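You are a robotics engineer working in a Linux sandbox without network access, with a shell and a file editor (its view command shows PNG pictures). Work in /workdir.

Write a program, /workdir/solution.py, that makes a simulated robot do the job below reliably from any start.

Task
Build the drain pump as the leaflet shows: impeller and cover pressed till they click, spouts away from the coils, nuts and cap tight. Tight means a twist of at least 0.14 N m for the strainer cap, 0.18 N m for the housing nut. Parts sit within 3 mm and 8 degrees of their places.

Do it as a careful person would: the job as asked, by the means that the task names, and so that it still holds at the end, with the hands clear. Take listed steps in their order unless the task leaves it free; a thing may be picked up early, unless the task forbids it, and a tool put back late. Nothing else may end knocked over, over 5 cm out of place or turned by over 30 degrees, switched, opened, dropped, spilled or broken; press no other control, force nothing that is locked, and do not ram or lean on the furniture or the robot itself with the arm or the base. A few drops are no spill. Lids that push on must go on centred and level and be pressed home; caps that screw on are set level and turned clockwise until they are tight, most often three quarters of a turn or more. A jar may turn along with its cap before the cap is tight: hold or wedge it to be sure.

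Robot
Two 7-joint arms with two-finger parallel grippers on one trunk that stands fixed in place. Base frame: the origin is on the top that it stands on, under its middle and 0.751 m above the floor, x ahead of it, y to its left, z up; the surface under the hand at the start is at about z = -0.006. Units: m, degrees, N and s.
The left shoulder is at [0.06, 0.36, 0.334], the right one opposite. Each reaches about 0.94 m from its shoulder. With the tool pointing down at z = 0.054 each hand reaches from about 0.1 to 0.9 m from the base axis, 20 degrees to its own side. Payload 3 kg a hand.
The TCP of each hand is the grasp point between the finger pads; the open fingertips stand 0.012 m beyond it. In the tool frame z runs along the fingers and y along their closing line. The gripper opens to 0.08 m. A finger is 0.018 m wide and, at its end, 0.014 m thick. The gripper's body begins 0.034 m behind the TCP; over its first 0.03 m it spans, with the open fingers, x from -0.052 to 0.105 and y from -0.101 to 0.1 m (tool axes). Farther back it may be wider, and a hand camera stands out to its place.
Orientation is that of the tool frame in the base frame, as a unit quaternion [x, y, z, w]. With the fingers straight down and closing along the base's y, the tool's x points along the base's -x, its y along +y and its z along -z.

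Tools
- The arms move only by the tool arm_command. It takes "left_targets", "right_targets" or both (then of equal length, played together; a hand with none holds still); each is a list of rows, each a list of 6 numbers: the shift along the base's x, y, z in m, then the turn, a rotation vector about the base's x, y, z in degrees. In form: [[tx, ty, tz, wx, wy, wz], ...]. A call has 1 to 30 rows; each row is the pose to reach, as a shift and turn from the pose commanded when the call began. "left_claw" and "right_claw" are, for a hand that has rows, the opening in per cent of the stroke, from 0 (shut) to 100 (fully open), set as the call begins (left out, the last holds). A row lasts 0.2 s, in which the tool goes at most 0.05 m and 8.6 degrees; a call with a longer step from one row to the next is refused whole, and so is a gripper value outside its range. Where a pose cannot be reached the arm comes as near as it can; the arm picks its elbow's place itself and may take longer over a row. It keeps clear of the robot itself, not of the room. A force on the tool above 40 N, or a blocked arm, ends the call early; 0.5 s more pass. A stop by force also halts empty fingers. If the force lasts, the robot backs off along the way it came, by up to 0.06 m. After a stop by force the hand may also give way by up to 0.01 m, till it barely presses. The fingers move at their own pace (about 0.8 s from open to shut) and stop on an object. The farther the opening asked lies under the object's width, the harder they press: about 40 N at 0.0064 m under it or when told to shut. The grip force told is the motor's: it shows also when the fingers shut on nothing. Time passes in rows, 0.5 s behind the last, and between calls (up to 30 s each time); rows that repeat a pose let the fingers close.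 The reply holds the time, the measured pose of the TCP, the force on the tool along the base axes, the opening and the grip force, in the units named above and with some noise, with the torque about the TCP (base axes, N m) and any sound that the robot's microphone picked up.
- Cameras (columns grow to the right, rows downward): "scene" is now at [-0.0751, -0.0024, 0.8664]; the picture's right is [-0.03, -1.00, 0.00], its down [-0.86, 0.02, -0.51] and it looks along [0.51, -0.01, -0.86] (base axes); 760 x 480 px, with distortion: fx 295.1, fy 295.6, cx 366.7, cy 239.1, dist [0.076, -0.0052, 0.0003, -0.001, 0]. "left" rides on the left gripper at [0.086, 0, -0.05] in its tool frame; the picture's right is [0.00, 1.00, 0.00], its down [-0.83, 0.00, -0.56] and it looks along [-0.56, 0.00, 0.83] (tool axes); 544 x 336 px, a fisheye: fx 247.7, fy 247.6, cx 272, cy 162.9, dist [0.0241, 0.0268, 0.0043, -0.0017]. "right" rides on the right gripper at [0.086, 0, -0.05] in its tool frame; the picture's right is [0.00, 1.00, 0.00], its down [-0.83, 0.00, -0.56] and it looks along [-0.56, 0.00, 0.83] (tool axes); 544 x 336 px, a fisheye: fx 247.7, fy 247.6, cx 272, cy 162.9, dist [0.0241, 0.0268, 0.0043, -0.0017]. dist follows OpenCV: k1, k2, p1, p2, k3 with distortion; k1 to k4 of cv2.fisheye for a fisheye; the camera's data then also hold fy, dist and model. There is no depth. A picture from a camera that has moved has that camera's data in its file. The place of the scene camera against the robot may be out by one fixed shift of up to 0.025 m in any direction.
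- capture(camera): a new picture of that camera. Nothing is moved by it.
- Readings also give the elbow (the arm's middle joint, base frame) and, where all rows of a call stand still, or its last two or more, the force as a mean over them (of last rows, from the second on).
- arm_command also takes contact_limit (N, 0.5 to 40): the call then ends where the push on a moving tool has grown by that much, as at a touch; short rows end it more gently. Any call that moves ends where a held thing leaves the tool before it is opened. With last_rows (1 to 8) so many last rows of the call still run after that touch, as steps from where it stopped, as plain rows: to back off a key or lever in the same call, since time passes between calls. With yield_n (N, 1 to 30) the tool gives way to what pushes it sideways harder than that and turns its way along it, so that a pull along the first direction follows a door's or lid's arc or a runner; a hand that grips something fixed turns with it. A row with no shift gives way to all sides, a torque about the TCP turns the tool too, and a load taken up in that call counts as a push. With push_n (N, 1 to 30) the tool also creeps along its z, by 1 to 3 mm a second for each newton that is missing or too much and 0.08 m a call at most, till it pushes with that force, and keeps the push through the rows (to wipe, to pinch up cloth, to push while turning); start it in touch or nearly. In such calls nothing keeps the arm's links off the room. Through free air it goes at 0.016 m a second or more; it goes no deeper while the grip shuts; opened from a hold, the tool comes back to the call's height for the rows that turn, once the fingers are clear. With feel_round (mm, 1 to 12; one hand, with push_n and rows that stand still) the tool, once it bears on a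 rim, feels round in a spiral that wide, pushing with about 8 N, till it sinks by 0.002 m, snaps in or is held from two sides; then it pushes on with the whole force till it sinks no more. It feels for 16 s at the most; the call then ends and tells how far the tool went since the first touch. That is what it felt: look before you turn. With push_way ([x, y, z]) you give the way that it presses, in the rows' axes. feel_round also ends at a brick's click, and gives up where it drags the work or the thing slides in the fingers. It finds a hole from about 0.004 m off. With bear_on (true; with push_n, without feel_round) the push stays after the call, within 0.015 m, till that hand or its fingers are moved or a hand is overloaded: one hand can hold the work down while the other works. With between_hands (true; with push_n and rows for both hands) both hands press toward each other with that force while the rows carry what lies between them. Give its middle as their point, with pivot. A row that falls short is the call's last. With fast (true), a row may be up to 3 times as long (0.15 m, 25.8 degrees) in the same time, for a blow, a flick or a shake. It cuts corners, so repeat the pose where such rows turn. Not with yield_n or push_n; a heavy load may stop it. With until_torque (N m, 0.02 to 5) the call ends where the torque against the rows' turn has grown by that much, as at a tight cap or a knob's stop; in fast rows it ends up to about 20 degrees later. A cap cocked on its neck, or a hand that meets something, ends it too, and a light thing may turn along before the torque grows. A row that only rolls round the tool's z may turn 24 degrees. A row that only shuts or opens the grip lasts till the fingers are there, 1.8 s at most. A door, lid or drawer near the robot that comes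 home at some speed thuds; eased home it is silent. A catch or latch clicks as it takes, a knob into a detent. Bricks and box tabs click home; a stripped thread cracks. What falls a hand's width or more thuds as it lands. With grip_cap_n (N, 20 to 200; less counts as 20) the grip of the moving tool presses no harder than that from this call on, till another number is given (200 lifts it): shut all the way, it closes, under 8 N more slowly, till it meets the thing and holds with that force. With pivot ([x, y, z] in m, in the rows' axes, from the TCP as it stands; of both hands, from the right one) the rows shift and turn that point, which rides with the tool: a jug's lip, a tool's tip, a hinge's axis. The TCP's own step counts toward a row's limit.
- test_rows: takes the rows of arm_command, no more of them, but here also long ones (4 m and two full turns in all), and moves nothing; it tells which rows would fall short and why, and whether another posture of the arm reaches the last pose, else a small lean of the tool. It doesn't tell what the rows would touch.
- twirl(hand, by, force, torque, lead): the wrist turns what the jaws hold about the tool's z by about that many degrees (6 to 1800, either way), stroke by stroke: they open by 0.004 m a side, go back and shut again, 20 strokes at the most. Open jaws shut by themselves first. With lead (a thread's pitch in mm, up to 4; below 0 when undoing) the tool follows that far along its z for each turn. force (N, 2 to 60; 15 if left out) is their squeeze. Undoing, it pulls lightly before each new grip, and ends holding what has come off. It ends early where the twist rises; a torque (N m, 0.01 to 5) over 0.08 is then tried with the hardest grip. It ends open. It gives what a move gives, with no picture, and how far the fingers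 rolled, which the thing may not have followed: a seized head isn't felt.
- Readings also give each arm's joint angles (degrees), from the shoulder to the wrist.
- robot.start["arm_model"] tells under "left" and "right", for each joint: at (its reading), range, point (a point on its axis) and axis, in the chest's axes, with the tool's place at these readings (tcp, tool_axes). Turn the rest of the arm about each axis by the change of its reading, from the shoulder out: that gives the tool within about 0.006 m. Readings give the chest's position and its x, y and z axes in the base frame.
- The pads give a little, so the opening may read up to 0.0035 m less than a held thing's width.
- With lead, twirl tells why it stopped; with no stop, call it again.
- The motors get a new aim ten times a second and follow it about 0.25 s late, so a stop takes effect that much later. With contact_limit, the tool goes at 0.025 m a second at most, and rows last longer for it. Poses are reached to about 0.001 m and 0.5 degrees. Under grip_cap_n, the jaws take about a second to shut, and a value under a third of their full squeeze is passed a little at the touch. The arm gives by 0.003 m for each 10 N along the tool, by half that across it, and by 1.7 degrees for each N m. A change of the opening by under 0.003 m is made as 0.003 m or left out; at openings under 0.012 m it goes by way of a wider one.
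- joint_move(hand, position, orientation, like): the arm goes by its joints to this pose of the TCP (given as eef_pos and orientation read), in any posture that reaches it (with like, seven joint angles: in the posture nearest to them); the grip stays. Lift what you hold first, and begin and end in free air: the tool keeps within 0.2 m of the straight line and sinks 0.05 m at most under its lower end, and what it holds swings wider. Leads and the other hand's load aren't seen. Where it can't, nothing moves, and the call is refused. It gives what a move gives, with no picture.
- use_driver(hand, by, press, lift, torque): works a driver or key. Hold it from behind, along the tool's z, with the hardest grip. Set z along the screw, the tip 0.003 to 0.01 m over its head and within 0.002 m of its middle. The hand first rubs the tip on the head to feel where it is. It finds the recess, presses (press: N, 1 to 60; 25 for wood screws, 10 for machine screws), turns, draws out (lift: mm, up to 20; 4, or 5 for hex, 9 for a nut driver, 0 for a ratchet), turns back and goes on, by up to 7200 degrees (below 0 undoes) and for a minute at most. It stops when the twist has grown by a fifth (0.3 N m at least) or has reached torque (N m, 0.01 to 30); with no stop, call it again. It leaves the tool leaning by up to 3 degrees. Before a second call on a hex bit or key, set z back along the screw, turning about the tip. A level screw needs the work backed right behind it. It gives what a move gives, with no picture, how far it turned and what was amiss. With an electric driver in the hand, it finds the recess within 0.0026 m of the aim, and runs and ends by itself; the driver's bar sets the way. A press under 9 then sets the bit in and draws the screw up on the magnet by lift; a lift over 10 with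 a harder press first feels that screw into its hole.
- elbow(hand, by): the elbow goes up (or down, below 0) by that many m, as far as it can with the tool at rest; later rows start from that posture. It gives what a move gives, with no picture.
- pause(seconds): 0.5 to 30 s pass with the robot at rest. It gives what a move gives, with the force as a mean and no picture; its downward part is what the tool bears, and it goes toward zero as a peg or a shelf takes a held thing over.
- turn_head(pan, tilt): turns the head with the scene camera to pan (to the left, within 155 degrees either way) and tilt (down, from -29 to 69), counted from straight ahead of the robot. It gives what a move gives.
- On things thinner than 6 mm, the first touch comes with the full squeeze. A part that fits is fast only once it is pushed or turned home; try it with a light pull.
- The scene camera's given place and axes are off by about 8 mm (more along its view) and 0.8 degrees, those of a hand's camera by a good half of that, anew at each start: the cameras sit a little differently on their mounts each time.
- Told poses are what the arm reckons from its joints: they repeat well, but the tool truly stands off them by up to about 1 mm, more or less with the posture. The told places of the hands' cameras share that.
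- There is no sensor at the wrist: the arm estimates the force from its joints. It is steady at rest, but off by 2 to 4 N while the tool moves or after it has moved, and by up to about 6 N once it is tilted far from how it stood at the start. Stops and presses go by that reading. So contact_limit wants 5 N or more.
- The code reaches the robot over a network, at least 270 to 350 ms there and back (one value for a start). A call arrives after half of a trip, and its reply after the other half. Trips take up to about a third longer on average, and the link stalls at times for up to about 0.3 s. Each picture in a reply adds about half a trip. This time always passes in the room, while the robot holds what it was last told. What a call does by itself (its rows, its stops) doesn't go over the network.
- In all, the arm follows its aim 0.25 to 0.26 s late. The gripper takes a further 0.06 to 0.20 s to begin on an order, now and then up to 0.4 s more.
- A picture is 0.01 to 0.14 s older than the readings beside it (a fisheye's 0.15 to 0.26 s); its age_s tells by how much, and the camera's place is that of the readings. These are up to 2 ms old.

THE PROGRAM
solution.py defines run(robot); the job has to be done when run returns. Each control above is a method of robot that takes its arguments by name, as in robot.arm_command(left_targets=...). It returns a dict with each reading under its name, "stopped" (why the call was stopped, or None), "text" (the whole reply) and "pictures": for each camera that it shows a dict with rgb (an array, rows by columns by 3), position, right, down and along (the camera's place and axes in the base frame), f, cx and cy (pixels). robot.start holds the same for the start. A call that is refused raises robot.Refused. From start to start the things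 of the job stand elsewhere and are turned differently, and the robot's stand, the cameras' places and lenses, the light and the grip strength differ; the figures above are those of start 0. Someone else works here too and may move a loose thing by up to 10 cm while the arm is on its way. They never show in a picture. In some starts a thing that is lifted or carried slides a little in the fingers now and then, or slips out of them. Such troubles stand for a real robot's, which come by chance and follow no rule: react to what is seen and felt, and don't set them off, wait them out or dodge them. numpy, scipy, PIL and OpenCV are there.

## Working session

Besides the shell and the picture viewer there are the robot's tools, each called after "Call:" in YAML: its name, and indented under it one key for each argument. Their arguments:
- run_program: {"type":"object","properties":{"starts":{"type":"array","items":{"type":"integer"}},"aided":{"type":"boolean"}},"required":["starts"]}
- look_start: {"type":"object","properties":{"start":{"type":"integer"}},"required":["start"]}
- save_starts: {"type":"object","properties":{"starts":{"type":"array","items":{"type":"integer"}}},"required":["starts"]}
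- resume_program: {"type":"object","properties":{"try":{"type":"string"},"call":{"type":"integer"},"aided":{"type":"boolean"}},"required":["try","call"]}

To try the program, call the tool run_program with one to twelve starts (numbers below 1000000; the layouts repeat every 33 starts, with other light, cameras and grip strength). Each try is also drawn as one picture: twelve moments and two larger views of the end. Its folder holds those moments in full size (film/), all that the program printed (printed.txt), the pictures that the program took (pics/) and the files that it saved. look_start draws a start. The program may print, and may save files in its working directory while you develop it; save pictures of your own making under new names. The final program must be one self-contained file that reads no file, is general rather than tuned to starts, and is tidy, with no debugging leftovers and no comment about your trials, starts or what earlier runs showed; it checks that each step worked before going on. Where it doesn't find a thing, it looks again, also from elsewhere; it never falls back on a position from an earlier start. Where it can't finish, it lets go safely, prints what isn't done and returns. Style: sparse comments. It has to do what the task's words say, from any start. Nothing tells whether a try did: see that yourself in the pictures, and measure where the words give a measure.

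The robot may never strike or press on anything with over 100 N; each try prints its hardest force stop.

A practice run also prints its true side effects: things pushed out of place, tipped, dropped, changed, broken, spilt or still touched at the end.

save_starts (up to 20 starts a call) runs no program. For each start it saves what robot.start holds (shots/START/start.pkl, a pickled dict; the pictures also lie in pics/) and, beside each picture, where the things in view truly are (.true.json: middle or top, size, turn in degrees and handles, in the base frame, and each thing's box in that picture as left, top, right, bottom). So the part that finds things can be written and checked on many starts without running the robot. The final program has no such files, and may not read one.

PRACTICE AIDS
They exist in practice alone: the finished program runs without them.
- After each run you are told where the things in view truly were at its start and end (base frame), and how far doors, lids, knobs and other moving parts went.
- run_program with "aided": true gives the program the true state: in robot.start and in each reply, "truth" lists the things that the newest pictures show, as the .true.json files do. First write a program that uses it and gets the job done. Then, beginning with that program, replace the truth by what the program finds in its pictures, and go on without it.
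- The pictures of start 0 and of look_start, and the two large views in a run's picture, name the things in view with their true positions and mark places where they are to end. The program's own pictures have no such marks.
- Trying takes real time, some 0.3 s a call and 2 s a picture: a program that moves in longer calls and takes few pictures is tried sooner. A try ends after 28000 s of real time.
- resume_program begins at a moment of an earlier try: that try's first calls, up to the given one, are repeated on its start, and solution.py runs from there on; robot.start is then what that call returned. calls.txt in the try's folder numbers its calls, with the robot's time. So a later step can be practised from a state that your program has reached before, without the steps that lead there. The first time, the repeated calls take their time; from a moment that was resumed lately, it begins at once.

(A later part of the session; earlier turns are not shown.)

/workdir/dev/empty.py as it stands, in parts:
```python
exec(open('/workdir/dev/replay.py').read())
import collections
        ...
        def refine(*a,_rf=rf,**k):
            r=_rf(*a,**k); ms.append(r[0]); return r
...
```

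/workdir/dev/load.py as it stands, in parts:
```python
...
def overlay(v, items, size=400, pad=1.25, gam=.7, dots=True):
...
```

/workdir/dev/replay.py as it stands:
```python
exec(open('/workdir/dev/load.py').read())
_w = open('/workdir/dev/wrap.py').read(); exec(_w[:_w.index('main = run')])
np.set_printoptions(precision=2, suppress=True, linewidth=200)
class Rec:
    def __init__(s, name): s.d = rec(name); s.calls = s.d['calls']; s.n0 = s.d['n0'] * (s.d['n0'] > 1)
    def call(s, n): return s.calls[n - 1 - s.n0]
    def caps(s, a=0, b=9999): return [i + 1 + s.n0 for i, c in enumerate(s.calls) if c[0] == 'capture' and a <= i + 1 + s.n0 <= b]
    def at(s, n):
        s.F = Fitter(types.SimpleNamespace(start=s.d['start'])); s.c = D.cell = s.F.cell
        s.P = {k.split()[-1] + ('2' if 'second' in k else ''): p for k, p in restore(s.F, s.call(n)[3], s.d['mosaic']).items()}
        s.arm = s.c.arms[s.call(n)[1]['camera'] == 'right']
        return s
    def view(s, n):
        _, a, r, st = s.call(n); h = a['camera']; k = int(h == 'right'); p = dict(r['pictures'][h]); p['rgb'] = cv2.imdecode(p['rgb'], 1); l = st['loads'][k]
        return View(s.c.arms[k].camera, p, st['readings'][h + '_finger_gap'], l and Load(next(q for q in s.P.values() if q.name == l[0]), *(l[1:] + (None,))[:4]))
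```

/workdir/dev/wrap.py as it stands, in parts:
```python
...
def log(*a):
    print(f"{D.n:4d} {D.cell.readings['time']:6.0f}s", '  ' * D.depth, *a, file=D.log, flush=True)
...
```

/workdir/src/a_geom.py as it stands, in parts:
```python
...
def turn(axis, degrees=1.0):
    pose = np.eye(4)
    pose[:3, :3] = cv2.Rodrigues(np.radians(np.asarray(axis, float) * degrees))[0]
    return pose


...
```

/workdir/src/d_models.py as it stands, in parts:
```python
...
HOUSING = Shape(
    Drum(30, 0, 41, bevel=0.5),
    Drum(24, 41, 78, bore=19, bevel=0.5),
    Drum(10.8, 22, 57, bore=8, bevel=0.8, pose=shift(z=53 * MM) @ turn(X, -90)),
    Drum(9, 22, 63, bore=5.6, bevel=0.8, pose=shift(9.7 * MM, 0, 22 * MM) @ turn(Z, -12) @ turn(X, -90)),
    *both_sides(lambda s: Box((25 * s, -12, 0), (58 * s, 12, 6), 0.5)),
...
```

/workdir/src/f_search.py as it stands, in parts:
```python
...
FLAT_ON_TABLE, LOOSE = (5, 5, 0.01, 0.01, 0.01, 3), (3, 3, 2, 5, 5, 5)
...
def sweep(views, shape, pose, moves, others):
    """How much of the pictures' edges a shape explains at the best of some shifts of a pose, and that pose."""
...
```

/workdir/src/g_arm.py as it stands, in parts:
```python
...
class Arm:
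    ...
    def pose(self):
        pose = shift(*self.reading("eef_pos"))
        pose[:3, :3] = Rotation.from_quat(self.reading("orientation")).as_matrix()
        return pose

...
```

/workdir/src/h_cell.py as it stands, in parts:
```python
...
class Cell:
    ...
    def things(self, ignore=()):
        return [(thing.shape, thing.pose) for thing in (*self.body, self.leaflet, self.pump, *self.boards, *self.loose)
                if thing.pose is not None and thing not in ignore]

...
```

Call:
run_program:
  starts: [163,166,173,174,175,176,177,178,179,180,181,182]
  aided: true

```text
start 163: the program ran to its end; ended at 1534 s after 714 calls; force stops 0; side effects: none; picture: runs/041_start163/film.png
truly, at the start (base frame, m): pump motor middle [0.288, 0.076, 0.036], turned -2.0 degrees; magnet rotor middle [0.476, 0.372, 0.006], turned 95.0 degrees; brass bearing middle [0.276, 0.183, 0.01], turned 78.0 degrees; red pump seal middle [0.265, 0.255, 0.009], turned 137.0 degrees; pump housing middle [0.419, -0.158, 0.043], turned -67.0 degrees; blue strainer middle [0.377, 0.4, 0.021], turned -108.0 degrees; white impeller middle [0.466, 0.21, 0.009], turned 91.0 degrees; strainer cap middle [0.229, -0.179, 0.017], turned 9.0 degrees; housing nut middle [0.277, -0.288, 0.015], turned 40.0 degrees; housing nut middle [0.096, -0.215, 0.007], turned -31.0 degrees; yellow terminal cover middle [0.337, 0.255, 0.013], turned -36.0 degrees; pump leaflet middle [0.649, 0.004, 0.129], turned -89.0 degrees; rotor board middle [0.325, 0.272, 0.006], turned -89.0 degrees; housing board middle [0.363, -0.221, 0.0], turned -84.0 degrees
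truly, at the end (base frame, m): pump motor middle [0.287, 0.077, 0.036], turned -3.0 degrees; pump housing middle [0.289, 0.106, 0.095], turned -3.0 degrees; strainer cap middle [0.288, 0.089, 0.137], turned 124.0 degrees; housing nut middle [0.226, 0.093, 0.073], turned -97.0 degrees; housing nut middle [0.35, 0.087, 0.073], turned -62.0 degrees; yellow terminal cover middle [0.285, 0.029, 0.049], turned 178.0 degrees
terminal cover: the arm did not arrive: stopped (left hand): the held thing left the tool; the commanded pose is now the measured one

start 166: the program ran to its end; ended at 1759 s after 822 calls; force stops 0; side effects: none; picture: runs/041_start166/film.png
truly, at the start (base frame, m): pump motor middle [0.268, -0.201, 0.035], turned -154.0 degrees; magnet rotor middle [0.156, 0.067, 0.028], turned 64.0 degrees; brass bearing middle [0.419, 0.077, 0.007], turned 120.0 degrees; red pump seal middle [0.277, 0.134, 0.007], turned -135.0 degrees; pump housing middle [0.46, -0.407, 0.042], turned -108.0 degrees; blue strainer middle [0.331, 0.021, 0.028], turned -8.0 degrees; white impeller middle [0.348, 0.176, 0.004], turned 100.0 degrees; strainer cap middle [0.4, -0.565, 0.017], turned 151.0 degrees; housing nut middle [0.22, -0.58, 0.006], turned -7.0 degrees; housing nut middle [0.307, -0.418, 0.014], turned 96.0 degrees; yellow terminal cover middle [0.203, 0.115, 0.012], turned 87.0 degrees; pump leaflet middle [0.617, -0.124, 0.127], turned -84.0 degrees; housing board middle [0.389, -0.472, -0.001], turned -102.0 degrees; rotor board middle [0.297, 0.05, 0.005], turned -84.0 degrees
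truly, at the end (base frame, m): pump motor middle [0.269, -0.2, 0.035], turned -156.0 degrees; pump housing middle [0.282, -0.227, 0.094], turned -156.0 degrees; strainer cap middle [0.275, -0.211, 0.135], turned -123.0 degrees; housing nut middle [0.331, -0.187, 0.072], turned 44.0 degrees; housing nut middle [0.218, -0.237, 0.072], turned -1.0 degrees; yellow terminal cover middle [0.25, -0.156, 0.048], turned -156.0 degrees
rotor: no arm can take it
impeller: the arm did not arrive: stopped (left hand): the held thing left the tool; the commanded pose is now the measured one

start 173: the program ran to its end; ended at 1970 s after 934 calls; force stops 0; side effects: none; picture: runs/041_start173/film.png
truly, at the start (base frame, m): pump motor middle [0.348, 0.045, 0.032], turned -68.0 degrees; magnet rotor middle [0.124, 0.217, 0.002], turned -93.0 degrees; brass bearing middle [0.268, 0.221, 0.006], turned 123.0 degrees; red pump seal middle [0.33, 0.368, 0.005], turned -127.0 degrees; pump housing middle [0.379, -0.276, 0.039], turned 168.0 degrees; blue strainer middle [0.379, 0.284, 0.025], turned 9.0 degrees; white impeller middle [0.423, 0.403, 0.005], turned -87.0 degrees; strainer cap middle [0.204, -0.138, 0.015], turned 110.0 degrees; housing nut middle [0.005, -0.188, 0.003], turned -101.0 degrees; housing nut middle [0.205, -0.242, 0.011], turned -54.0 degrees; yellow terminal cover middle [0.223, 0.317, 0.009], turned 166.0 degrees; pump leaflet middle [0.567, 0.148, 0.125], turned -96.0 degrees; rotor board middle [0.297, 0.299, 0.002], turned -94.0 degrees
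truly, at the end (base frame, m): pump motor middle [0.348, 0.045, 0.032], turned -68.0 degrees; pump housing middle [0.375, 0.055, 0.091], turned -68.0 degrees; strainer cap middle [0.359, 0.048, 0.133], turned 150.0 degrees; housing nut middle [0.383, -0.008, 0.069], turned 136.0 degrees; housing nut middle [0.336, 0.107, 0.069], turned 152.0 degrees; yellow terminal cover middle [0.303, 0.026, 0.045], turned 111.0 degrees
rotor: the arm strays from its way
rotor: the fingers did not close on it properly
rotor: it is no longer where it was

start 174: the program ran to its end; ended at 1797 s after 856 calls; force stops 0; side effects: none; picture: runs/041_start174/film.png
truly, at the start (base frame, m): pump motor middle [0.252, 0.212, 0.033], turned 103.0 degrees; magnet rotor middle [0.383, 0.398, 0.034], turned -19.0 degrees; brass bearing middle [0.315, 0.434, 0.007], turned -45.0 degrees; red pump seal middle [0.311, 0.571, 0.006], turned 68.0 degrees; pump housing middle [0.435, -0.096, 0.04], turned -110.0 degrees; blue strainer middle [0.456, 0.516, 0.023], turned -114.0 degrees; white impeller middle [0.172, 0.535, 0.002], turned 30.0 degrees; strainer cap middle [0.418, 0.103, 0.008], turned -113.0 degrees; housing nut middle [0.153, 0.058, 0.006], turned -173.0 degrees; housing nut middle [0.285, -0.116, 0.012], turned 124.0 degrees; yellow terminal cover middle [0.267, 0.472, 0.01], turned 110.0 degrees; pump leaflet middle [0.585, 0.224, 0.126], turned -89.0 degrees; rotor board middle [0.32, 0.495, 0.003], turned -96.0 degrees; housing board middle [0.304, -0.042, -0.003], turned -73.0 degrees
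truly, at the end (base frame, m): pump motor middle [0.252, 0.212, 0.033], turned 103.0 degrees; pump housing middle [0.224, 0.205, 0.092], turned 104.0 degrees; strainer cap middle [0.24, 0.209, 0.134], turned -40.0 degrees; housing nut middle [0.254, 0.148, 0.07], turned 148.0 degrees; housing nut middle [0.226, 0.269, 0.07], turned 139.0 degrees; yellow terminal cover middle [0.299, 0.223, 0.046], turned 104.0 degrees

start 175: the program ran to its end; ended at 1628 s after 763 calls; force stops 0; side effects: none; picture: runs/041_start175/film.png
truly, at the start (base frame, m): pump motor middle [0.318, 0.205, 0.032], turned -16.0 degrees; magnet rotor middle [0.18, 0.454, 0.025], turned 11.0 degrees; brass bearing middle [0.191, 0.593, -0.002], turned 39.0 degrees; red pump seal middle [0.332, 0.525, 0.004], turned -175.0 degrees; pump housing middle [0.343, 0.024, 0.039], turned -82.0 degrees; blue strainer middle [0.454, 0.352, 0.017], turned 137.0 degrees; white impeller middle [0.265, 0.618, 0.001], turned -144.0 degrees; strainer cap middle [0.328, -0.146, 0.011], turned -91.0 degrees; housing nut middle [0.115, -0.055, 0.003], turned 119.0 degrees; housing nut middle [0.247, -0.061, 0.011], turned -80.0 degrees; yellow terminal cover middle [0.262, 0.494, 0.009], turned 80.0 degrees; pump leaflet middle [0.589, 0.149, 0.124], turned -95.0 degrees
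truly, at the end (base frame, m): pump motor middle [0.32, 0.206, 0.032], turned -16.0 degrees; pump housing middle [0.328, 0.234, 0.091], turned -15.0 degrees; strainer cap middle [0.323, 0.217, 0.132], turned -34.0 degrees; housing nut middle [0.383, 0.201, 0.069], turned 167.0 degrees; housing nut middle [0.263, 0.234, 0.069], turned 6.0 degrees; yellow terminal cover middle [0.307, 0.159, 0.045], turned -16.0 degrees
impeller: the arm did not arrive: stopped (left hand): the held thing left the tool; the commanded pose is now the measured one
seal: it is not home

start 176: the program ran to its end; ended at 2339 s after 1019 calls; force stops 0; side effects: none; picture: runs/041_start176/film.png
truly, at the start (base frame, m): pump motor middle [0.311, 0.139, 0.033], turned 142.0 degrees; magnet rotor middle [0.18, 0.311, 0.003], turned 74.0 degrees; brass bearing middle [0.496, 0.335, -0.001], turned -15.0 degrees; red pump seal middle [0.261, 0.471, 0.004], turned 172.0 degrees; pump housing middle [0.418, -0.234, 0.04], turned -144.0 degrees; blue strainer middle [0.21, 0.372, 0.022], turned -70.0 degrees; white impeller middle [0.417, 0.369, 0.01], turned 171.0 degrees; strainer cap middle [0.216, -0.072, 0.015], turned 116.0 degrees; housing nut middle [0.145, -0.176, 0.004], turned 11.0 degrees; housing nut middle [0.284, -0.189, 0.012], turned -3.0 degrees; yellow terminal cover middle [0.361, 0.467, 0.006], turned 39.0 degrees; pump leaflet middle [0.633, 0.068, 0.126], turned -100.0 degrees; rotor board middle [0.344, 0.361, 0.003], turned -100.0 degrees; housing board middle [0.32, -0.139, -0.003], turned -92.0 degrees
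truly, at the end (base frame, m): pump motor middle [0.311, 0.139, 0.033], turned 142.0 degrees; magnet rotor middle [0.18, 0.311, 0.003], turned 74.0 degrees; brass bearing middle [0.496, 0.335, -0.001], turned -15.0 degrees; red pump seal middle [0.261, 0.471, 0.004], turned 172.0 degrees; pump housing middle [0.418, -0.234, 0.04], turned -144.0 degrees; blue strainer middle [0.21, 0.372, 0.022], turned -70.0 degrees; white impeller middle [0.417, 0.369, 0.01], turned 171.0 degrees; strainer cap middle [0.216, -0.072, 0.015], turned 116.0 degrees; housing nut middle [0.145, -0.176, 0.004], turned 11.0 degrees; housing nut middle [0.284, -0.189, 0.012], turned -3.0 degrees; yellow terminal cover middle [0.361, 0.467, 0.006], turned 39.0 degrees
rotor: no arm can take it
rotor: no arm can take it
rotor: no arm can take it
rotor: no arm can take it
rotor: no arm can take it
rotor: no arm can take it
rotor: no arm can take it
rotor: no arm can take it
rotor: no arm can take it
rotor: it is no longer where it was
rotor: no arm can take it
rotor: no arm can take it
rotor: no arm can take it
rotor: it was not found
Stopped: the rotor could not be fitted. Not done: rotor, bearing, impeller, seal, housing, first housing nut, second housing nut, strainer, strainer cap, terminal cover.

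start 177: the program ran to its end; ended at 4056 s after 2162 calls; force stops 1, the hardest at 52 N; side effects: dp seal on the floor; picture: runs/041_start177/film.png
truly, at the start (base frame, m): pump motor middle [0.325, 0.014, 0.039], turned 123.0 degrees; magnet rotor middle [0.405, 0.41, 0.008], turned -1.0 degrees; brass bearing middle [0.368, 0.2, 0.013], turned -52.0 degrees; red pump seal middle [0.326, 0.279, 0.011], turned 78.0 degrees; pump housing middle [0.334, -0.31, 0.046], turned 166.0 degrees; blue strainer middle [0.234, 0.207, 0.032], turned 77.0 degrees; white impeller middle [0.465, 0.287, 0.008], turned 126.0 degrees; strainer cap middle [0.165, -0.145, 0.021], turned 36.0 degrees; housing nut middle [0.147, -0.244, 0.018], turned 163.0 degrees; housing nut middle [0.229, -0.199, 0.018], turned -160.0 degrees; yellow terminal cover middle [0.261, 0.4, 0.012], turned 86.0 degrees; pump leaflet middle [0.592, 0.005, 0.131], turned -97.0 degrees; rotor board middle [0.315, 0.288, 0.009], turned -97.0 degrees
truly, at the end (base frame, m): pump motor middle [0.325, 0.014, 0.039], turned 123.0 degrees; magnet rotor middle [0.314, 0.008, 0.052], turned 117.0 degrees; brass bearing middle [0.34, 0.065, 0.045], turned -48.0 degrees; red pump seal middle [-0.156, 1.615, -0.721], turned 103.0 degrees; pump housing middle [0.334, -0.31, 0.046], turned 166.0 degrees; blue strainer middle [0.416, -0.232, 0.017], turned -148.0 degrees; strainer cap middle [0.165, -0.145, 0.021], turned 36.0 degrees; housing nut middle [0.147, -0.244, 0.018], turned 163.0 degrees; housing nut middle [0.229, -0.199, 0.018], turned -160.0 degrees; pump leaflet middle [0.29, 0.58, 0.029], turned -124.0 degrees
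bearing: the arm did not arrive: stopped (right hand): the held thing left the tool; the commanded pose is now the measured one
bearing: it was stopped above its place
bearing: it was not found
bearing: it was not found
bearing: it was not found
bearing: no arm can take it
bearing: it was not found
bearing: it was not found
bearing: no arm can take it
bearing: it was not found
bearing: it was not found
bearing: it was not found
bearing: it was not found
bearing: it was not found
Stopped: the bearing could not be fitted. Not done: bearing, impeller, seal, housing, first housing nut, second housing nut, strainer, strainer cap, terminal cover.

start 178: the program ran to its end; ended at 1762 s after 784 calls; force stops 0; side effects: none; picture: runs/041_start178/film.png
truly, at the start (base frame, m): pump motor middle [0.313, -0.116, 0.034], turned 15.0 degrees; magnet rotor middle [0.446, 0.173, 0.035], turned -119.0 degrees; brass bearing middle [0.3, 0.311, 0.0], turned -50.0 degrees; red pump seal middle [0.338, 0.221, 0.006], turned 42.0 degrees; pump housing middle [0.455, -0.398, 0.041], turned 152.0 degrees; blue strainer middle [0.467, 0.083, 0.022], turned -122.0 degrees; white impeller middle [0.261, 0.106, 0.011], turned 158.0 degrees; strainer cap middle [0.319, -0.256, 0.016], turned 33.0 degrees; housing nut middle [0.314, -0.398, 0.013], turned 159.0 degrees; housing nut middle [0.221, -0.365, 0.006], turned -75.0 degrees; yellow terminal cover middle [0.223, 0.287, 0.007], turned 84.0 degrees; pump leaflet middle [0.627, 0.052, 0.126], turned -86.0 degrees; housing board middle [0.364, -0.321, -0.002], turned -82.0 degrees; rotor board middle [0.343, 0.189, 0.004], turned -85.0 degrees
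truly, at the end (base frame, m): pump motor middle [0.313, -0.117, 0.034], turned 15.0 degrees; pump housing middle [0.305, -0.088, 0.093], turned 15.0 degrees; strainer cap middle [0.31, -0.105, 0.134], turned -25.0 degrees; housing nut middle [0.369, -0.088, 0.071], turned 84.0 degrees; housing nut middle [0.25, -0.121, 0.071], turned 112.0 degrees; yellow terminal cover middle [0.325, -0.163, 0.047], turned -166.0 degrees
seal: it is not home
second housing nut: the arm did not arrive: stopped in row 20 (right hand): the held thing left the tool; the commanded pose is now the measured one

start 179: the program ran to its end; ended at 2533 s after 1160 calls; force stops 2, the hardest at 57 N; side effects: none; picture: runs/041_start179/film.png
truly, at the start (base frame, m): pump motor middle [0.308, -0.219, 0.038], turned 83.0 degrees; magnet rotor middle [0.47, -0.048, 0.008], turned 91.0 degrees; brass bearing middle [0.414, 0.178, 0.004], turned -161.0 degrees; red pump seal middle [0.302, 0.106, 0.011], turned 92.0 degrees; pump housing middle [0.501, -0.527, 0.045], turned 38.0 degrees; blue strainer middle [0.418, 0.036, 0.031], turned -123.0 degrees; white impeller middle [0.286, -0.044, 0.015], turned -36.0 degrees; strainer cap middle [0.487, -0.358, 0.019], turned 122.0 degrees; housing nut middle [0.259, -0.501, 0.009], turned 115.0 degrees; housing nut middle [0.199, -0.489, 0.009], turned 3.0 degrees; yellow terminal cover middle [0.207, 0.033, 0.015], turned -92.0 degrees; pump leaflet middle [0.642, -0.065, 0.131], turned -85.0 degrees; housing board middle [0.411, -0.476, 0.002], turned -68.0 degrees; rotor board middle [0.305, 0.025, 0.008], turned -89.0 degrees
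truly, at the end (base frame, m): pump motor middle [0.285, -0.23, 0.038], turned 70.0 degrees; pump housing middle [0.29, -0.231, 0.097], turned -109.0 degrees; strainer cap middle [0.273, -0.225, 0.139], turned 101.0 degrees; housing nut middle [0.252, -0.284, 0.075], turned 59.0 degrees; housing nut middle [0.294, -0.167, 0.075], turned 92.0 degrees; yellow terminal cover middle [0.257, 0.063, 0.015], turned -72.0 degrees
terminal cover: the arm did not arrive: stopped (left hand): the force on the tool passed its limit at 57 N (the readings are from after the stop); the commanded pose is now the measured one
terminal cover: the arm did not arrive: stopped (right hand): the force on the tool passed its limit at 41 N (the readings are from after the stop); the commanded pose is now the measured one
terminal cover: it could not be lined up
terminal cover: it was stopped above its place
terminal cover: no arm can take it
terminal cover: no arm can take it
terminal cover: no arm can take it
terminal cover: no arm can take it
terminal cover: no arm can take it
terminal cover: no arm can take it
terminal cover: no arm can take it
terminal cover: no arm can take it
terminal cover: no arm can take it
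terminal cover: no arm can take it
Stopped: the terminal cover could not be fitted. Not done: terminal cover.

start 180: the program ran to its end; ended at 1803 s after 830 calls; force stops 0; side effects: none; picture: runs/041_start180/film.png
truly, at the start (base frame, m): pump motor middle [0.293, 0.063, 0.036], turned -78.0 degrees; magnet rotor middle [0.205, 0.228, 0.029], turned -119.0 degrees; brass bearing middle [0.472, 0.354, 0.01], turned 41.0 degrees; red pump seal middle [0.25, 0.436, 0.004], turned -84.0 degrees; pump housing middle [0.324, -0.312, 0.043], turned -126.0 degrees; blue strainer middle [0.319, 0.241, 0.029], turned -60.0 degrees; white impeller middle [0.437, 0.213, 0.013], turned 172.0 degrees; strainer cap middle [0.369, -0.174, 0.018], turned 28.0 degrees; housing nut middle [0.067, -0.163, 0.007], turned -46.0 degrees; housing nut middle [0.147, -0.195, 0.007], turned 148.0 degrees; yellow terminal cover middle [0.279, 0.315, 0.013], turned -145.0 degrees; pump leaflet middle [0.611, -0.042, 0.128], turned -96.0 degrees; rotor board middle [0.35, 0.308, 0.006], turned -95.0 degrees; housing board middle [0.303, -0.231, 0.0], turned -95.0 degrees
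truly, at the end (base frame, m): pump motor middle [0.292, 0.063, 0.036], turned -79.0 degrees; pump housing middle [0.322, 0.068, 0.095], turned -79.0 degrees; strainer cap middle [0.305, 0.065, 0.136], turned -20.0 degrees; housing nut middle [0.316, 0.004, 0.073], turned -69.0 degrees; housing nut middle [0.292, 0.126, 0.073], turned -68.0 degrees; yellow terminal cover middle [0.244, 0.053, 0.049], turned 101.0 degrees
rotor: no arm can take it
rotor: no arm can take it
bearing: lifting it was stopped
seal: the arm did not arrive: stopped (left hand): the held thing left the tool; the commanded pose is now the measured one

start 181: the program ran to its end; ended at 1472 s after 653 calls; force stops 1, the hardest at 40 N; side effects: none; picture: runs/041_start181/film.png
truly, at the start (base frame, m): pump motor middle [0.331, -0.216, 0.034], turned 176.0 degrees; magnet rotor middle [0.357, -0.059, 0.035], turned -54.0 degrees; brass bearing middle [0.26, 0.138, 0.0], turned 155.0 degrees; red pump seal middle [0.234, 0.023, 0.007], turned 167.0 degrees; pump housing middle [0.37, -0.568, 0.041], turned 75.0 degrees; blue strainer middle [0.385, 0.011, 0.027], turned 22.0 degrees; white impeller middle [0.131, 0.107, 0.009], turned -18.0 degrees; strainer cap middle [0.24, -0.436, 0.017], turned -84.0 degrees; housing nut middle [0.166, -0.562, 0.005], turned -18.0 degrees; housing nut middle [0.191, -0.618, 0.005], turned 110.0 degrees; yellow terminal cover middle [0.19, 0.096, 0.011], turned 131.0 degrees; pump leaflet middle [0.554, -0.157, 0.127], turned -81.0 degrees; rotor board middle [0.265, 0.014, 0.004], turned -86.0 degrees
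truly, at the end (base frame, m): pump motor middle [0.331, -0.216, 0.034], turned 173.0 degrees; pump housing middle [0.327, -0.245, 0.093], turned 173.0 degrees; strainer cap middle [0.33, -0.228, 0.135], turned -75.0 degrees; housing nut middle [0.267, -0.22, 0.071], turned 178.0 degrees; yellow terminal cover middle [0.337, -0.168, 0.048], turned 172.0 degrees

start 182: the program ran to its end; ended at 1515 s after 698 calls; force stops 0; side effects: none; picture: runs/041_start182/film.png
truly, at the start (base frame, m): pump motor middle [0.316, 0.016, 0.036], turned 16.0 degrees; magnet rotor middle [0.363, 0.193, 0.037], turned -27.0 degrees; brass bearing middle [0.428, 0.237, 0.01], turned -10.0 degrees; red pump seal middle [0.387, 0.358, 0.005], turned -43.0 degrees; pump housing middle [0.401, -0.211, 0.043], turned -30.0 degrees; blue strainer middle [0.237, 0.226, 0.029], turned 40.0 degrees; white impeller middle [0.229, 0.349, 0.011], turned -129.0 degrees; strainer cap middle [0.208, -0.145, 0.017], turned 110.0 degrees; housing nut middle [0.199, -0.32, 0.015], turned 41.0 degrees; housing nut middle [0.143, -0.233, 0.007], turned 23.0 degrees; yellow terminal cover middle [0.313, 0.384, 0.005], turned 8.0 degrees; pump leaflet middle [0.614, 0.113, 0.129], turned -90.0 degrees; rotor board middle [0.349, 0.25, 0.006], turned -96.0 degrees; housing board middle [0.313, -0.236, 0.0], turned -94.0 degrees
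truly, at the end (base frame, m): pump motor middle [0.315, 0.016, 0.036], turned 16.0 degrees; pump housing middle [0.307, 0.044, 0.095], turned 16.0 degrees; strainer cap middle [0.312, 0.027, 0.137], turned 81.0 degrees; housing nut middle [0.252, 0.011, 0.073], turned -118.0 degrees; housing nut middle [0.371, 0.045, 0.073], turned 20.0 degrees; yellow terminal cover middle [0.328, -0.031, 0.049], turned 15.0 degrees
```

```bash
cd /workdir; head -30 runs/041_start179/log.txt | cut -c1-200; grep "refine follow_pump" runs/041_start179/log.txt | awk '{printf "%s ", $5}'; echo; grep -c REPLAN runs/041_start*/log.txt; grep -n "passed its limit" runs/041_start181/log.txt runs/041_start177/log.txt | cut -c1-330
```

```text
   1      1s    . l 3 [ 0.   0.  52.6  0.   0.   0. ] {} at [557.7 -70.5 350.3] F [0.8, 1.4, -1.7] Tz -0.17 gap 0.08 0.0 
   2      2s    . r 1 [ 0.   0.  19.6  0.   0.   0. ] {} at [ 418.9 -477.   349.8] F [-1.1, -0.7, 1.1] Tz -0.17 gap 0.08 0.0 
   7     16s    survey 0
  44     66s    find_pump -> True pump err [ 7.25 -0.58 -5.23 -0.26] [3]
  58     98s    calibrate -> right True [ 5.27  2.44 -3.12 -0.07  0.46 -0.03] pump err [ 0.42 -0.23  0.12 -0.44] [26]
  74    139s      . l 20 [  -9.3     6.05   -3.9    31.71   -4.81 -112.83] {} at [ -2.43  30.24 168.99] F [0.1, -0.3, 0.6] Tz 0.06 gap 0.08 0.1 
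  76    143s      . l 12 [-10.06   3.05  -2.66  26.75  -5.98 -69.16] {} at [ -0.87  40.63 166.49] F [0.2, -0.7, 1.2] Tz -0.21 gap 0.08 0.1 
  79    146s      . l 10 [85.14  3.69  6.55 -3.39 37.11 23.16] {} at [ 13.83 -43.28 173.28] F [0.9, -0.3, -2.0] Tz -0.25 gap 0.08 0.0 
  80    146s    calibrate -> left True [-0.5   0.32 -0.58  0.13 -0.12 -0.23] pump err [ 0.38  0.45  0.02 -0.1 ] [42]
  80    146s    recognise -> seal 3 0.83 err [-1.29  1.55  3.07] tilt 2.3/0 yaw -0.0/92.0 [3]
  80    146s    recognise -> terminal cover 3 0.78 err [-0.01  0.28 -0.55] tilt 1.0/0 yaw 87.5/-92.0 [2]
  80    146s    recognise -> bearing 3 0.76 err [-1.29  1.31  3.08] tilt 2.5/0 yaw -0.0/-161.0 [2]
  80    146s    recognise -> strainer 3 0.66 err [-0.43  0.77  2.41] tilt 2.7/0 yaw 0.0/-123.0 [3]
  80    146s    recognise -> housing 3 0.62 err [ 20.86 -27.7    0.1 ] tilt 0.3/0 yaw -142.1/38.0 [17]
  80    146s    recognise -> first housing nut 3 0.82 err [0.32 0.56 0.87] tilt 0.5/0 yaw 0.0/3.0 [2]
  80    146s    recognise -> second housing nut 3 0.85 err [0.09 0.67 1.87] tilt 1.4/0 yaw 0.0/115.0 [2]
  80    146s    recognise -> strainer cap 3 0.84 err [-0.42 -0.2  -0.57] tilt 11.8/15 yaw -1.4/122.0 [3]
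  80    146s    recognise -> impeller 3 0.72 err [ 0.25 -0.11  1.36] tilt 1.1/0 yaw 23.5/-36.0 [3]
  80    146s    recognise -> rotor 3 0.31 err [-400.84  102.79   -1.94] tilt 84.4/90 yaw 99.8/91.0 [9]
  80    146s    recognise -> rotor 3 0.44 err [-269.53 -441.21   22.89] tilt 0.5/90 yaw -0.0/91.0 [8]
  80    146s    recognise -> rotor 2 0.32 err [  2.49 816.47   0.99] tilt 109.1/90 yaw 178.8/91.0 [6]
  80    146s      refine recognise 0.55
  80    146s    recognise -> rotor 3 0.69 err [ 0.35  1.24 -1.39] tilt 90.2/90 yaw -92.1/91.0 [7]
  80    146s  explore -> 
      rotor err [ 0.35  1.24 -1.39] tilt 90.2/90 yaw -92.1/91.0
      bearing err [-1.29  1.31  3.08] tilt 2.5/0 yaw -0.0/-161.0
      impeller err [ 0.25 -0.11  1.36] tilt 1.1/0 yaw 23.5/-36.0
      seal err [-1.29  1.55  3.07] tilt 2.3/0 yaw -0.0/92.0
      housing err [ 20.86 -27.7    0.1 ] tilt 0.3/0 yaw -142.1/38.0
      first housing nut err [0.32 0.56 0.87] tilt 0.5/0 yaw 0.0/3.0
0.52 0.61 0.63 0.61 0.68 0.66 0.66 0.65 0.66 0.67 0.66 0.74 0.72 0.72 0.59 0.61 0.60 0.58 0.60 0.60 0.52 0.55 0.59 0.59 0.61 0.65 0.59 0.55 0.19 0.64 0.19 0.66 0.60 0.58 0.52 0.60 0.68 0.29 0.64 0.60 
runs/041_start163/log.txt:1
runs/041_start166/log.txt:0
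runs/041_start173/log.txt:7
runs/041_start174/log.txt:2
runs/041_start175/log.txt:0
runs/041_start176/log.txt:0
runs/041_start177/log.txt:1
runs/041_start178/log.txt:0
runs/041_start179/log.txt:0
runs/041_start180/log.txt:4
runs/041_start181/log.txt:0
runs/041_start182/log.txt:2
runs/041_start181/log.txt:124: 135    301s      . l 1 [-0.68  0.09  1.41  0.08 -0.08  0.03] {} at [-0.64  0.18 84.95] F [1.0, 1.3, 1.8] Tz -0.15 gap 0.0182 0.0 stopped in row 1 (left hand): the force on the tool passed its limit at 40 N (the readings are from after the stop); the commanded pose is now the measured one
runs/041_start177/log.txt:2237:2085   3926s      . l 4 [  0.    -0.   -64.29   0.     0.     0.  ] {} at [109.1   2.3  56.2] F [2.2, -2.0, 1.0] Tz 0.0 gap 0.0208 0.0 stopped in row 4 (left hand): the force on the tool passed its limit at 52 N (the readings are from after the stop); the commanded pose is now the measured one
```

```bash
cd /workdir && sed -n 75,130p src/f_search.py; cat dev/why.py
```

```text
             if view.camera.covers(pixel := view.pixels(point)) and 15 < pixel[1] < FINGER_ROW]
    return sorted(clear, key=lambda view: norm(view.pose[:3, 3] - point))[:count]


def best(trials):
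    return max(trials, key=lambda trial: trial[0])


def sweep(views, shape, pose, moves, others):
    """How much of the pictures' edges a shape explains at the best of some shifts of a pose, and that pose."""
    middle, score = apply(pose, shape.middle), np.zeros(len(moves))
    for view in views:
        sight = Sight(view, shape, pose, others, most=300)
        if len(sight.rows):
            at, across = sight.project(pose)
            grain = sample(view.grain, (view.pixels(middle + moves) - view.pixels(middle))[:, None] + at)
            score += grain.reshape(len(moves), -1) @ (doubled(across) * sight.trust[:, None]).ravel()
            score -= 0.25 * sight.trust.sum()
    return score.max(), shift(*moves[score.argmax()]) @ pose


def shifts(radius, heights=(0, BOARD_HEIGHT / 2, BOARD_HEIGHT)):
    span = np.arange(-radius, radius + MM, 2 * MM)
    return np.array(list(itertools.product(span, span, heights)))


def nudged(shape, pose, step):
    """A pose shifted by mm and turned by degrees about the shape's middle."""
    about = shift(*shape.middle)
    return stepped(pose @ about, step * POSE_UNITS) @ inverse(about)


def refine(views, shape, pose, doubt, others=(), search=0):
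    """The support for a shape at the pose that fits best near a given one, and that pose."""
    if not views:
        return 0, pose
    step, sights = adjust(lambda x: [(view, shape, nudged(shape, pose, x), others) for view in views], doubt, search)
    return support(sights), nudged(shape, pose, step)


def climb(views, shape, pose, others):
    """Tips, turns and shifts a shape for as long as it then explains more edges."""
    moves = shifts(4 * MM + 0.08 * shape.reach, (-3 * MM, 0, 3 * MM))
    found = sweep(views, shape, pose, moves, others)
    for size in (12, 9, 5, 3):
        turns = [turn(Z, a + 10 * size)[:3, 0] for a in range(0, 360, 60)] + [Z / 2, -Z / 2]
        poses = [nudged(shape, found[1], np.r_[0, 0, 0, size * axis]) for axis in turns]
        found = best([found] + [sweep(views, shape, pose, moves, others) for pose in poses])
    return found[1]


def footing(shape, pose):
    """The point of the ground under the middle of a resting shape."""
    return np.r_[apply(pose, shape.middle)[:2], apply(pose, shape.points)[:, 2].min()]


_n = __name__; __name__ = 'x'
exec(open('/workdir/dev/bench.py').read())
import collections
def why(F, p):
    c = F.cell; print(p.name, p.pose[:3, 3] / MM, 'axis', p.pose[:3, 2], 'near:', [(type(t).__name__[0] + getattr(t, 'name', '')[-6:], round(t.shape.distance(apply(inverse(t.pose) @ p.pose, p.shape.points)).min() / MM)) for t in (*c.body, c.pump, *c.boards, *c.loose) if t.pose is not None and t is not p and t.shape.distance(apply(inverse(t.pose) @ p.pose, p.shape.points)).min() < .07])
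    for a in c.arms:
        W = collections.defaultdict(list)
        for cost, g, w in p.grasps(p.pose):
            t = p.pose @ g; lean = round((180 - tilt(g)) * np.sign(g[2, 0] + 1e-6))
            if apply(t, HAND_HULL)[:, 2].min() < c.table + 3 * MM: r = 'table'
            elif a.hand_room(t, w + OPEN_BY)[0] < .8 * MM: r = 'hand' if a.hand_room(t, w + OPEN_BY, ignore=[p])[0] < .8 * MM else 'self'
            elif not len(a.chain.postures(t)): r = 'ik'
            elif a.strain(a.chain.postures(t)).min() > 8: r = 'strain'
            elif a.reach(t) is None: r = 'link'
            elif all(a.access(t, APPROACH * way, w + OPEN_BY)[1] is None for way in (Z, unit(Z - t[:3, 2]))): r = 'path'
            else: r = 'OK'
            W[r].append(lean)
        print('  ', a.side, {k: len(v) for k, v in W.items()}, sorted(set(W['OK'])))
if _n == '__main__':
    for arg in sys.argv[1:]:
        nm, key = arg.split(':'); poses = {}
        for _, R, p, V, t in sets([nm]):
            R.F.scout.look_at = lambda *a, **k: V[:]; R.F.scout.inspect(p, p.pose); poses[p.name] = p.pose
        for p in list(R.c.loose):
            p.pose = poses.get(p.name)
        for p in list(R.c.loose):
            if p is R.P[key]: break
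            R.c.loose.remove(p)
        why(R.F, R.P[key])
```

```bash
cd /workdir && sed -n '/======== housing/,/DONE housing/p' runs/041_start179/log.txt | grep -v "  \. [lr] " | cut -c1-170; grep -h "recognise -> housing 3" runs/04*/log.txt runs/03[237]*/log.txt | awk '{printf "%s ", $7}'; echo; sed -n 112,132p runs/041_start181/log.txt | cut -c1-260
```

```text
 220    441s  install ======== housing
 231    466s      recognise -> housing 3 0.56 err [ 20.65 -27.35  -0.37] tilt 0.3/0 yaw -142.4/38.0 [26]
 231    466s    inspect -> True err [ 20.65 -27.35  -0.37] tilt 0.0/0 yaw -142.4/38.0 [41]
 231    466s    next_move -> right cost 3.0 lean 18 direct [3]
 231    466s    take 
 234    483s      refine take 0.51
 237    488s      see_load -> 0.55 err [ 20.9  -28.36   1.27] tilt 0.2/0 yaw -142.5/38.0 [0]
 238    491s    take -> err [ 20.77 -27.51  -0.89] tilt 0.2/0 yaw -142.6/38.0 [15]
 238    491s    insert 
 238    491s      hover 
 241    497s          see_load -> 0.58 err [-34.47   4.51   1.23] tilt 0.4/0 yaw 82.8/-97.0 [0]
 241    497s          see_load -> 0.58 err [-34.47   4.51   1.23] tilt 0.4/0 yaw 82.8/-97.0 [0]
 241    497s          see_load -> 0.58 err [-34.47   4.51   1.23] tilt 0.4/0 yaw 82.8/-97.0 [0]
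 241    497s          see_load -> 0.49 err [-35.67   5.48  -1.07] tilt 3.5/0 yaw 82.3/-97.0 [0]
 241    497s          see_load -> 0.46 err [-32.34   4.18   2.87] tilt 3.7/0 yaw 82.9/-97.0 [0]
 241    497s        check_load -> err [-34.47   4.51   1.23] tilt 0.4/0 yaw 82.8/-97.0 [2]
 241    497s          refine follow_pump 0.74
 241    497s        follow_pump -> 1 pump err [ 0.76  0.21  0.02 -0.52] [0]
 243    500s        see_load -> 0.59 err [-33.8    4.88   0.79] tilt 0.4/0 yaw 82.8/-97.0 [0]
 243    500s        see_load -> 0.59 err [-33.82   4.88   0.84] tilt 0.4/0 yaw 82.8/-97.0 [0]
 243    500s        see_load -> 0.59 err [-33.8    4.88   0.8 ] tilt 0.4/0 yaw 82.8/-97.0 [0]
 243    500s        see_load -> 0.50 err [-34.75   5.83  -1.73] tilt 3.3/0 yaw 82.3/-97.0 [0]
 243    500s        see_load -> 0.42 err [-32.04   4.73   4.48] tilt 4.3/0 yaw 83.1/-97.0 [0]
 243    500s      check_load -> err [-33.8    4.88   0.79] tilt 0.4/0 yaw 82.8/-97.0 [3]
 243    500s        refine follow_pump 0.72
 243    500s      follow_pump -> 1 pump err [ 0.82  0.11  0.02 -0.52] [1]
 245    503s        see_load -> 0.60 err [-33.83   3.91   1.13] tilt 0.3/0 yaw 82.8/-97.0 [0]
 245    503s        see_load -> 0.60 err [-33.84   3.91   1.14] tilt 0.3/0 yaw 82.8/-97.0 [0]
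 245    503s        see_load -> 0.60 err [-33.83   3.91   1.14] tilt 0.3/0 yaw 82.8/-97.0 [0]
 245    503s        see_load -> 0.46 err [-35.93   5.38  -0.77] tilt 4.4/0 yaw 82.4/-97.0 [0]
 245    503s        see_load -> 0.48 err [-31.95   3.6    2.4 ] tilt 3.3/0 yaw 82.9/-97.0 [0]
 245    503s      check_load -> err [-33.83   3.91   1.13] tilt 0.3/0 yaw 82.8/-97.0 [4]
 245    503s        refine follow_pump 0.72
 245    503s      follow_pump -> 1 pump err [ 0.78  0.29  0.02 -0.48] [0]
 248    509s      sink -> 0.8 [6]
 248    509s      let_go 
 254    519s        refine follow_pump 0.59
 254    519s      follow_pump -> 2 pump err [ 0.92 -0.01  0.02 -1.05] [1]
 254    519s      refine review 0.63
 254    519s    review -> -0.2 err [-33.51   3.86  -0.25] tilt 0.1/0 yaw 82.7/-97.0 TRUE on pump [  0.61 -34.46  60.  ] home 60 tilt 0 yaw -180.0 [8]
 254    519s  install -> DONE housing TRUE on pump [  0.61 -34.46  60.  ] home 60 tilt 0 yaw -180.0 [95]
0.25 0.69 0.69 0.70 0.69 0.70 0.72 0.70 0.69 0.65 0.65 0.64 0.45 0.70 0.75 0.70 0.67 0.71 0.71 0.68 0.68 0.55 0.20 0.63 0.70 0.64 0.69 0.43 0.19 0.21 0.68 0.66 0.70 0.65 0.65 0.62 0.63 0.68 0.65 0.63 0.71 0.71 0.63 0.42 0.23 0.35 0.29 0.27 0.28 0.28 0.61 0.65 0.66 0.59 0.35 0.29 0.25 0.30 0.60 0.66 0.64 0.60 0.65 0.66 0.61 0.68 0.68 0.70 0.68 0.69 0.69 0.69 0.69 0.68 0.69 0.68 0.68 0.69 0.69 0.69 0.69 0.68 0.69 0.69 0.69 0.70 0.67 0.70 0.69 0.67 0.70 0.62 0.56 0.66 0.67 0.60 0.61 0.67 0.72 0.68 0.67 0.70 0.65 0.65 0.56 0.28 0.30 0.30 0.38 0.24 0.26 0.57 0.27 0.31 0.31 0.58 0.46 0.21 0.21 0.70 0.68 0.66 0.74 0.76 0.31 0.77 0.75 0.27 0.68 0.70 0.48 0.36 0.69 0.48 0.26 0.27 0.30 0.47 0.44 0.47 0.26 0.21 0.35 0.21 0.70 0.66 0.63 0.70 0.71 0.70 0.69 0.67 0.43 0.70 0.71 0.63 0.60 0.25 0.69 0.71 0.63 0.61 0.63 0.70 0.63 0.68 0.63 0.61 0.64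 0.62 0.64 0.70 0.64 0.62 0.69 0.48 0.75 0.75 0.49 0.76 0.70 0.74 0.73 0.44 0.25 0.32 0.63 0.65 0.25 0.61 0.65 0.26 0.59 0.26 0.28 0.64 0.65 0.31 0.65 0.60 0.28 0.24 0.65 0.50 0.41 0.69 0.70 0.61 0.64 0.49 0.27 0.28 0.28 0.73 0.70 0.48 0.63 0.65 0.65 0.66 0.61 0.60 0.72 0.69 0.66 0.66 0.69 0.66 0.69 0.67 0.73 0.70 0.70 0.69 0.66 0.66 0.65 0.45 0.25 0.47 0.45 0.29 0.23 0.24 0.34 0.20 0.34 0.26 0.27 0.32 0.61 0.64 0.74 0.72 0.26 0.75 0.71 
 124    277s      sink -> -0.2 [5]
 124    277s      let_go 
 125    279s        . l 1 [0. 0. 0. 0. 0. 0.] {'left_claw': 51.3} at [ 0.47  0.24 79.45] F [1.9, 0.5, 2.3] Tz -0.02 gap 0.0412 0.1 
 126    281s        . l 6 [ 0.   0.  56.5  0.   0.   0. ] {} at [  0.41  -0.26 135.75] F [0.3, 0.5, -0.4] Tz -0.12 gap 0.0412 0.1 
 130    287s        refine follow_pump 0.67
 130    287s      follow_pump -> 2 pump err [ 0.84  0.08 -0.15  0.15] [1]
 130    287s      refine review 0.58
 130    287s    review -> 0.9 err [ 0.84 -0.06  0.61] tilt 0.5/0 yaw 176.1/152.0 TRUE on pump [ 0.09  0.54 60.  ] home 60 tilt 0 yaw -24.0 [8]
 130    287s    press 
 131    290s      . l 1 [0. 0. 0. 0. 0. 0.] {'left_claw': 22.5} at [ -9.69   0.68 175.55] F [-0.9, 1.6, 1.4] Tz -0.06 gap 0.0182 0.0 
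 133    296s      . l 9 [  0.  -0. -43.   0.   0.  -0.] {'contact_limit': 8} at [-0.35  0.3  88.55] F [0.1, -0.6, 0.9] Tz 0.01 gap 0.0182 0.1 
 134    300s      . l 28 [  0.   0. -22.  -0.  -0.   0.] {'contact_limit': 14} at [-0.57  0.68 84.85] F [0.1, 1.4, 2.2] Tz -0.05 gap 0.0182 0.0 stopped in row 15 (left hand): the force on the tool changed by as much as was asked; the commanded pose now lies on
 135    301s      . l 1 [-0.68  0.09  1.41  0.08 -0.08  0.03] {} at [-0.64  0.18 84.95] F [1.0, 1.3, 1.8] Tz -0.15 gap 0.0182 0.0 stopped in row 1 (left hand): the force on the tool passed its limit at 40 N (the readings are from after the stop); the commanded
 136    303s      . l 5 [-0.78 -0.41 46.31  0.08 -0.08  0.03] {} at [  0.1    1.04 131.05] F [0.1, 1.3, 0.1] Tz -0.1 gap 0.0182 0.0 
 140    309s        refine follow_pump 0.68
 140    309s      follow_pump -> 2 pump err [ 0.82 -0.01 -0.15  0.18] [2]
 140    309s      refine review 0.60
 140    309s    review -> 0.8 err [0.23 0.12 0.59] tilt 0.3/0 yaw 176.2/152.0 TRUE on pump [ 0.09  0.54 60.  ] home 60 tilt 0 yaw -24.0 [7]
 140    309s  install -> DONE bearing TRUE on pump [ 0.09  0.54 60.  ] home 60 tilt 0 yaw -24.0 [88]
 140    309s  install ======== impeller
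 146    319s        refine recognise 0.47
```

```bash
cd /workdir && cat > /tmp/a.py <<'E'
exec(open('/workdir/dev/replay.py').read())
ims=[]
for f in ['/workdir/runs/041_start179/log.txt']+sorted(glob.glob('/workdir/runs/04[01]_start*/log.txt')):
    L=open(f).read(); nm=f.split('/')[-2].replace('start','')
    if '======== housing\n' not in L: continue
    R=Rec(nm)
    l=[x for x in L[L.index('======== housing\n'):].splitlines() if 'inspect ->' in x][0]; n=int(l.split()[0])
    caps=R.caps(0,n)[-3:]; R.at(R.caps(n+1)[0]); p=R.P['housing']; V=[R.view(k) for k in caps]; o=R.c.things([p])
    r=[refine(V,HOUSING,p.pose@turn(Z,a),LOOSE,o) for a in (0,180)]
    s=[sweep(V,HOUSING,x[1],np.zeros((1,3)),o)[0] for x in r]
    print(nm,np.round([x[0] for x in r],2),np.round(s))
    if not ims:
        for x in r: ims.append(np.hstack([overlay(v,[(HOUSING,x[1])],380,1.1) for v in V]))
cv2.imwrite('/tmp/o.png',np.vstack(ims)[...,::-1])
E
python3 /tmp/a.py
```

```text
041_179 [0.56 0.69] [273. 458.]
040_162 [0.69 0.58] [431. 258.]
040_163 [0.68 0.61] [456. 308.]
040_164 [0.72 0.63] [503. 318.]
040_165 [0.69 0.59] [405. 258.]
040_166 [0.64 0.55] [410. 251.]
040_167 [0.75 0.66] [514. 361.]
040_168 [0.67 0.56] [461. 297.]
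040_169 [0.71 0.59] [506. 305.]
040_170 [0.68 0.6 ] [484. 264.]
040_171 [0.69 0.61] [434. 321.]
040_172 [0.69 0.57] [438. 280.]
040_173 [0.66 0.54] [447. 276.]
041_163 [0.65 0.59] [469. 311.]
041_166 [0.63 0.54] [406. 263.]
041_173 [0.65 0.54] [461. 292.]
041_174 [0.71 0.59] [416. 250.]
041_175 [0.63 0.54] [473. 273.]
041_178 [0.7  0.63] [423. 317.]
041_179 [0.56 0.69] [273. 458.]
041_180 [0.6  0.51] [338. 212.]
041_181 [0.67 0.56] [410. 260.]
041_182 [0.67 0.57] [457. 266.]
```

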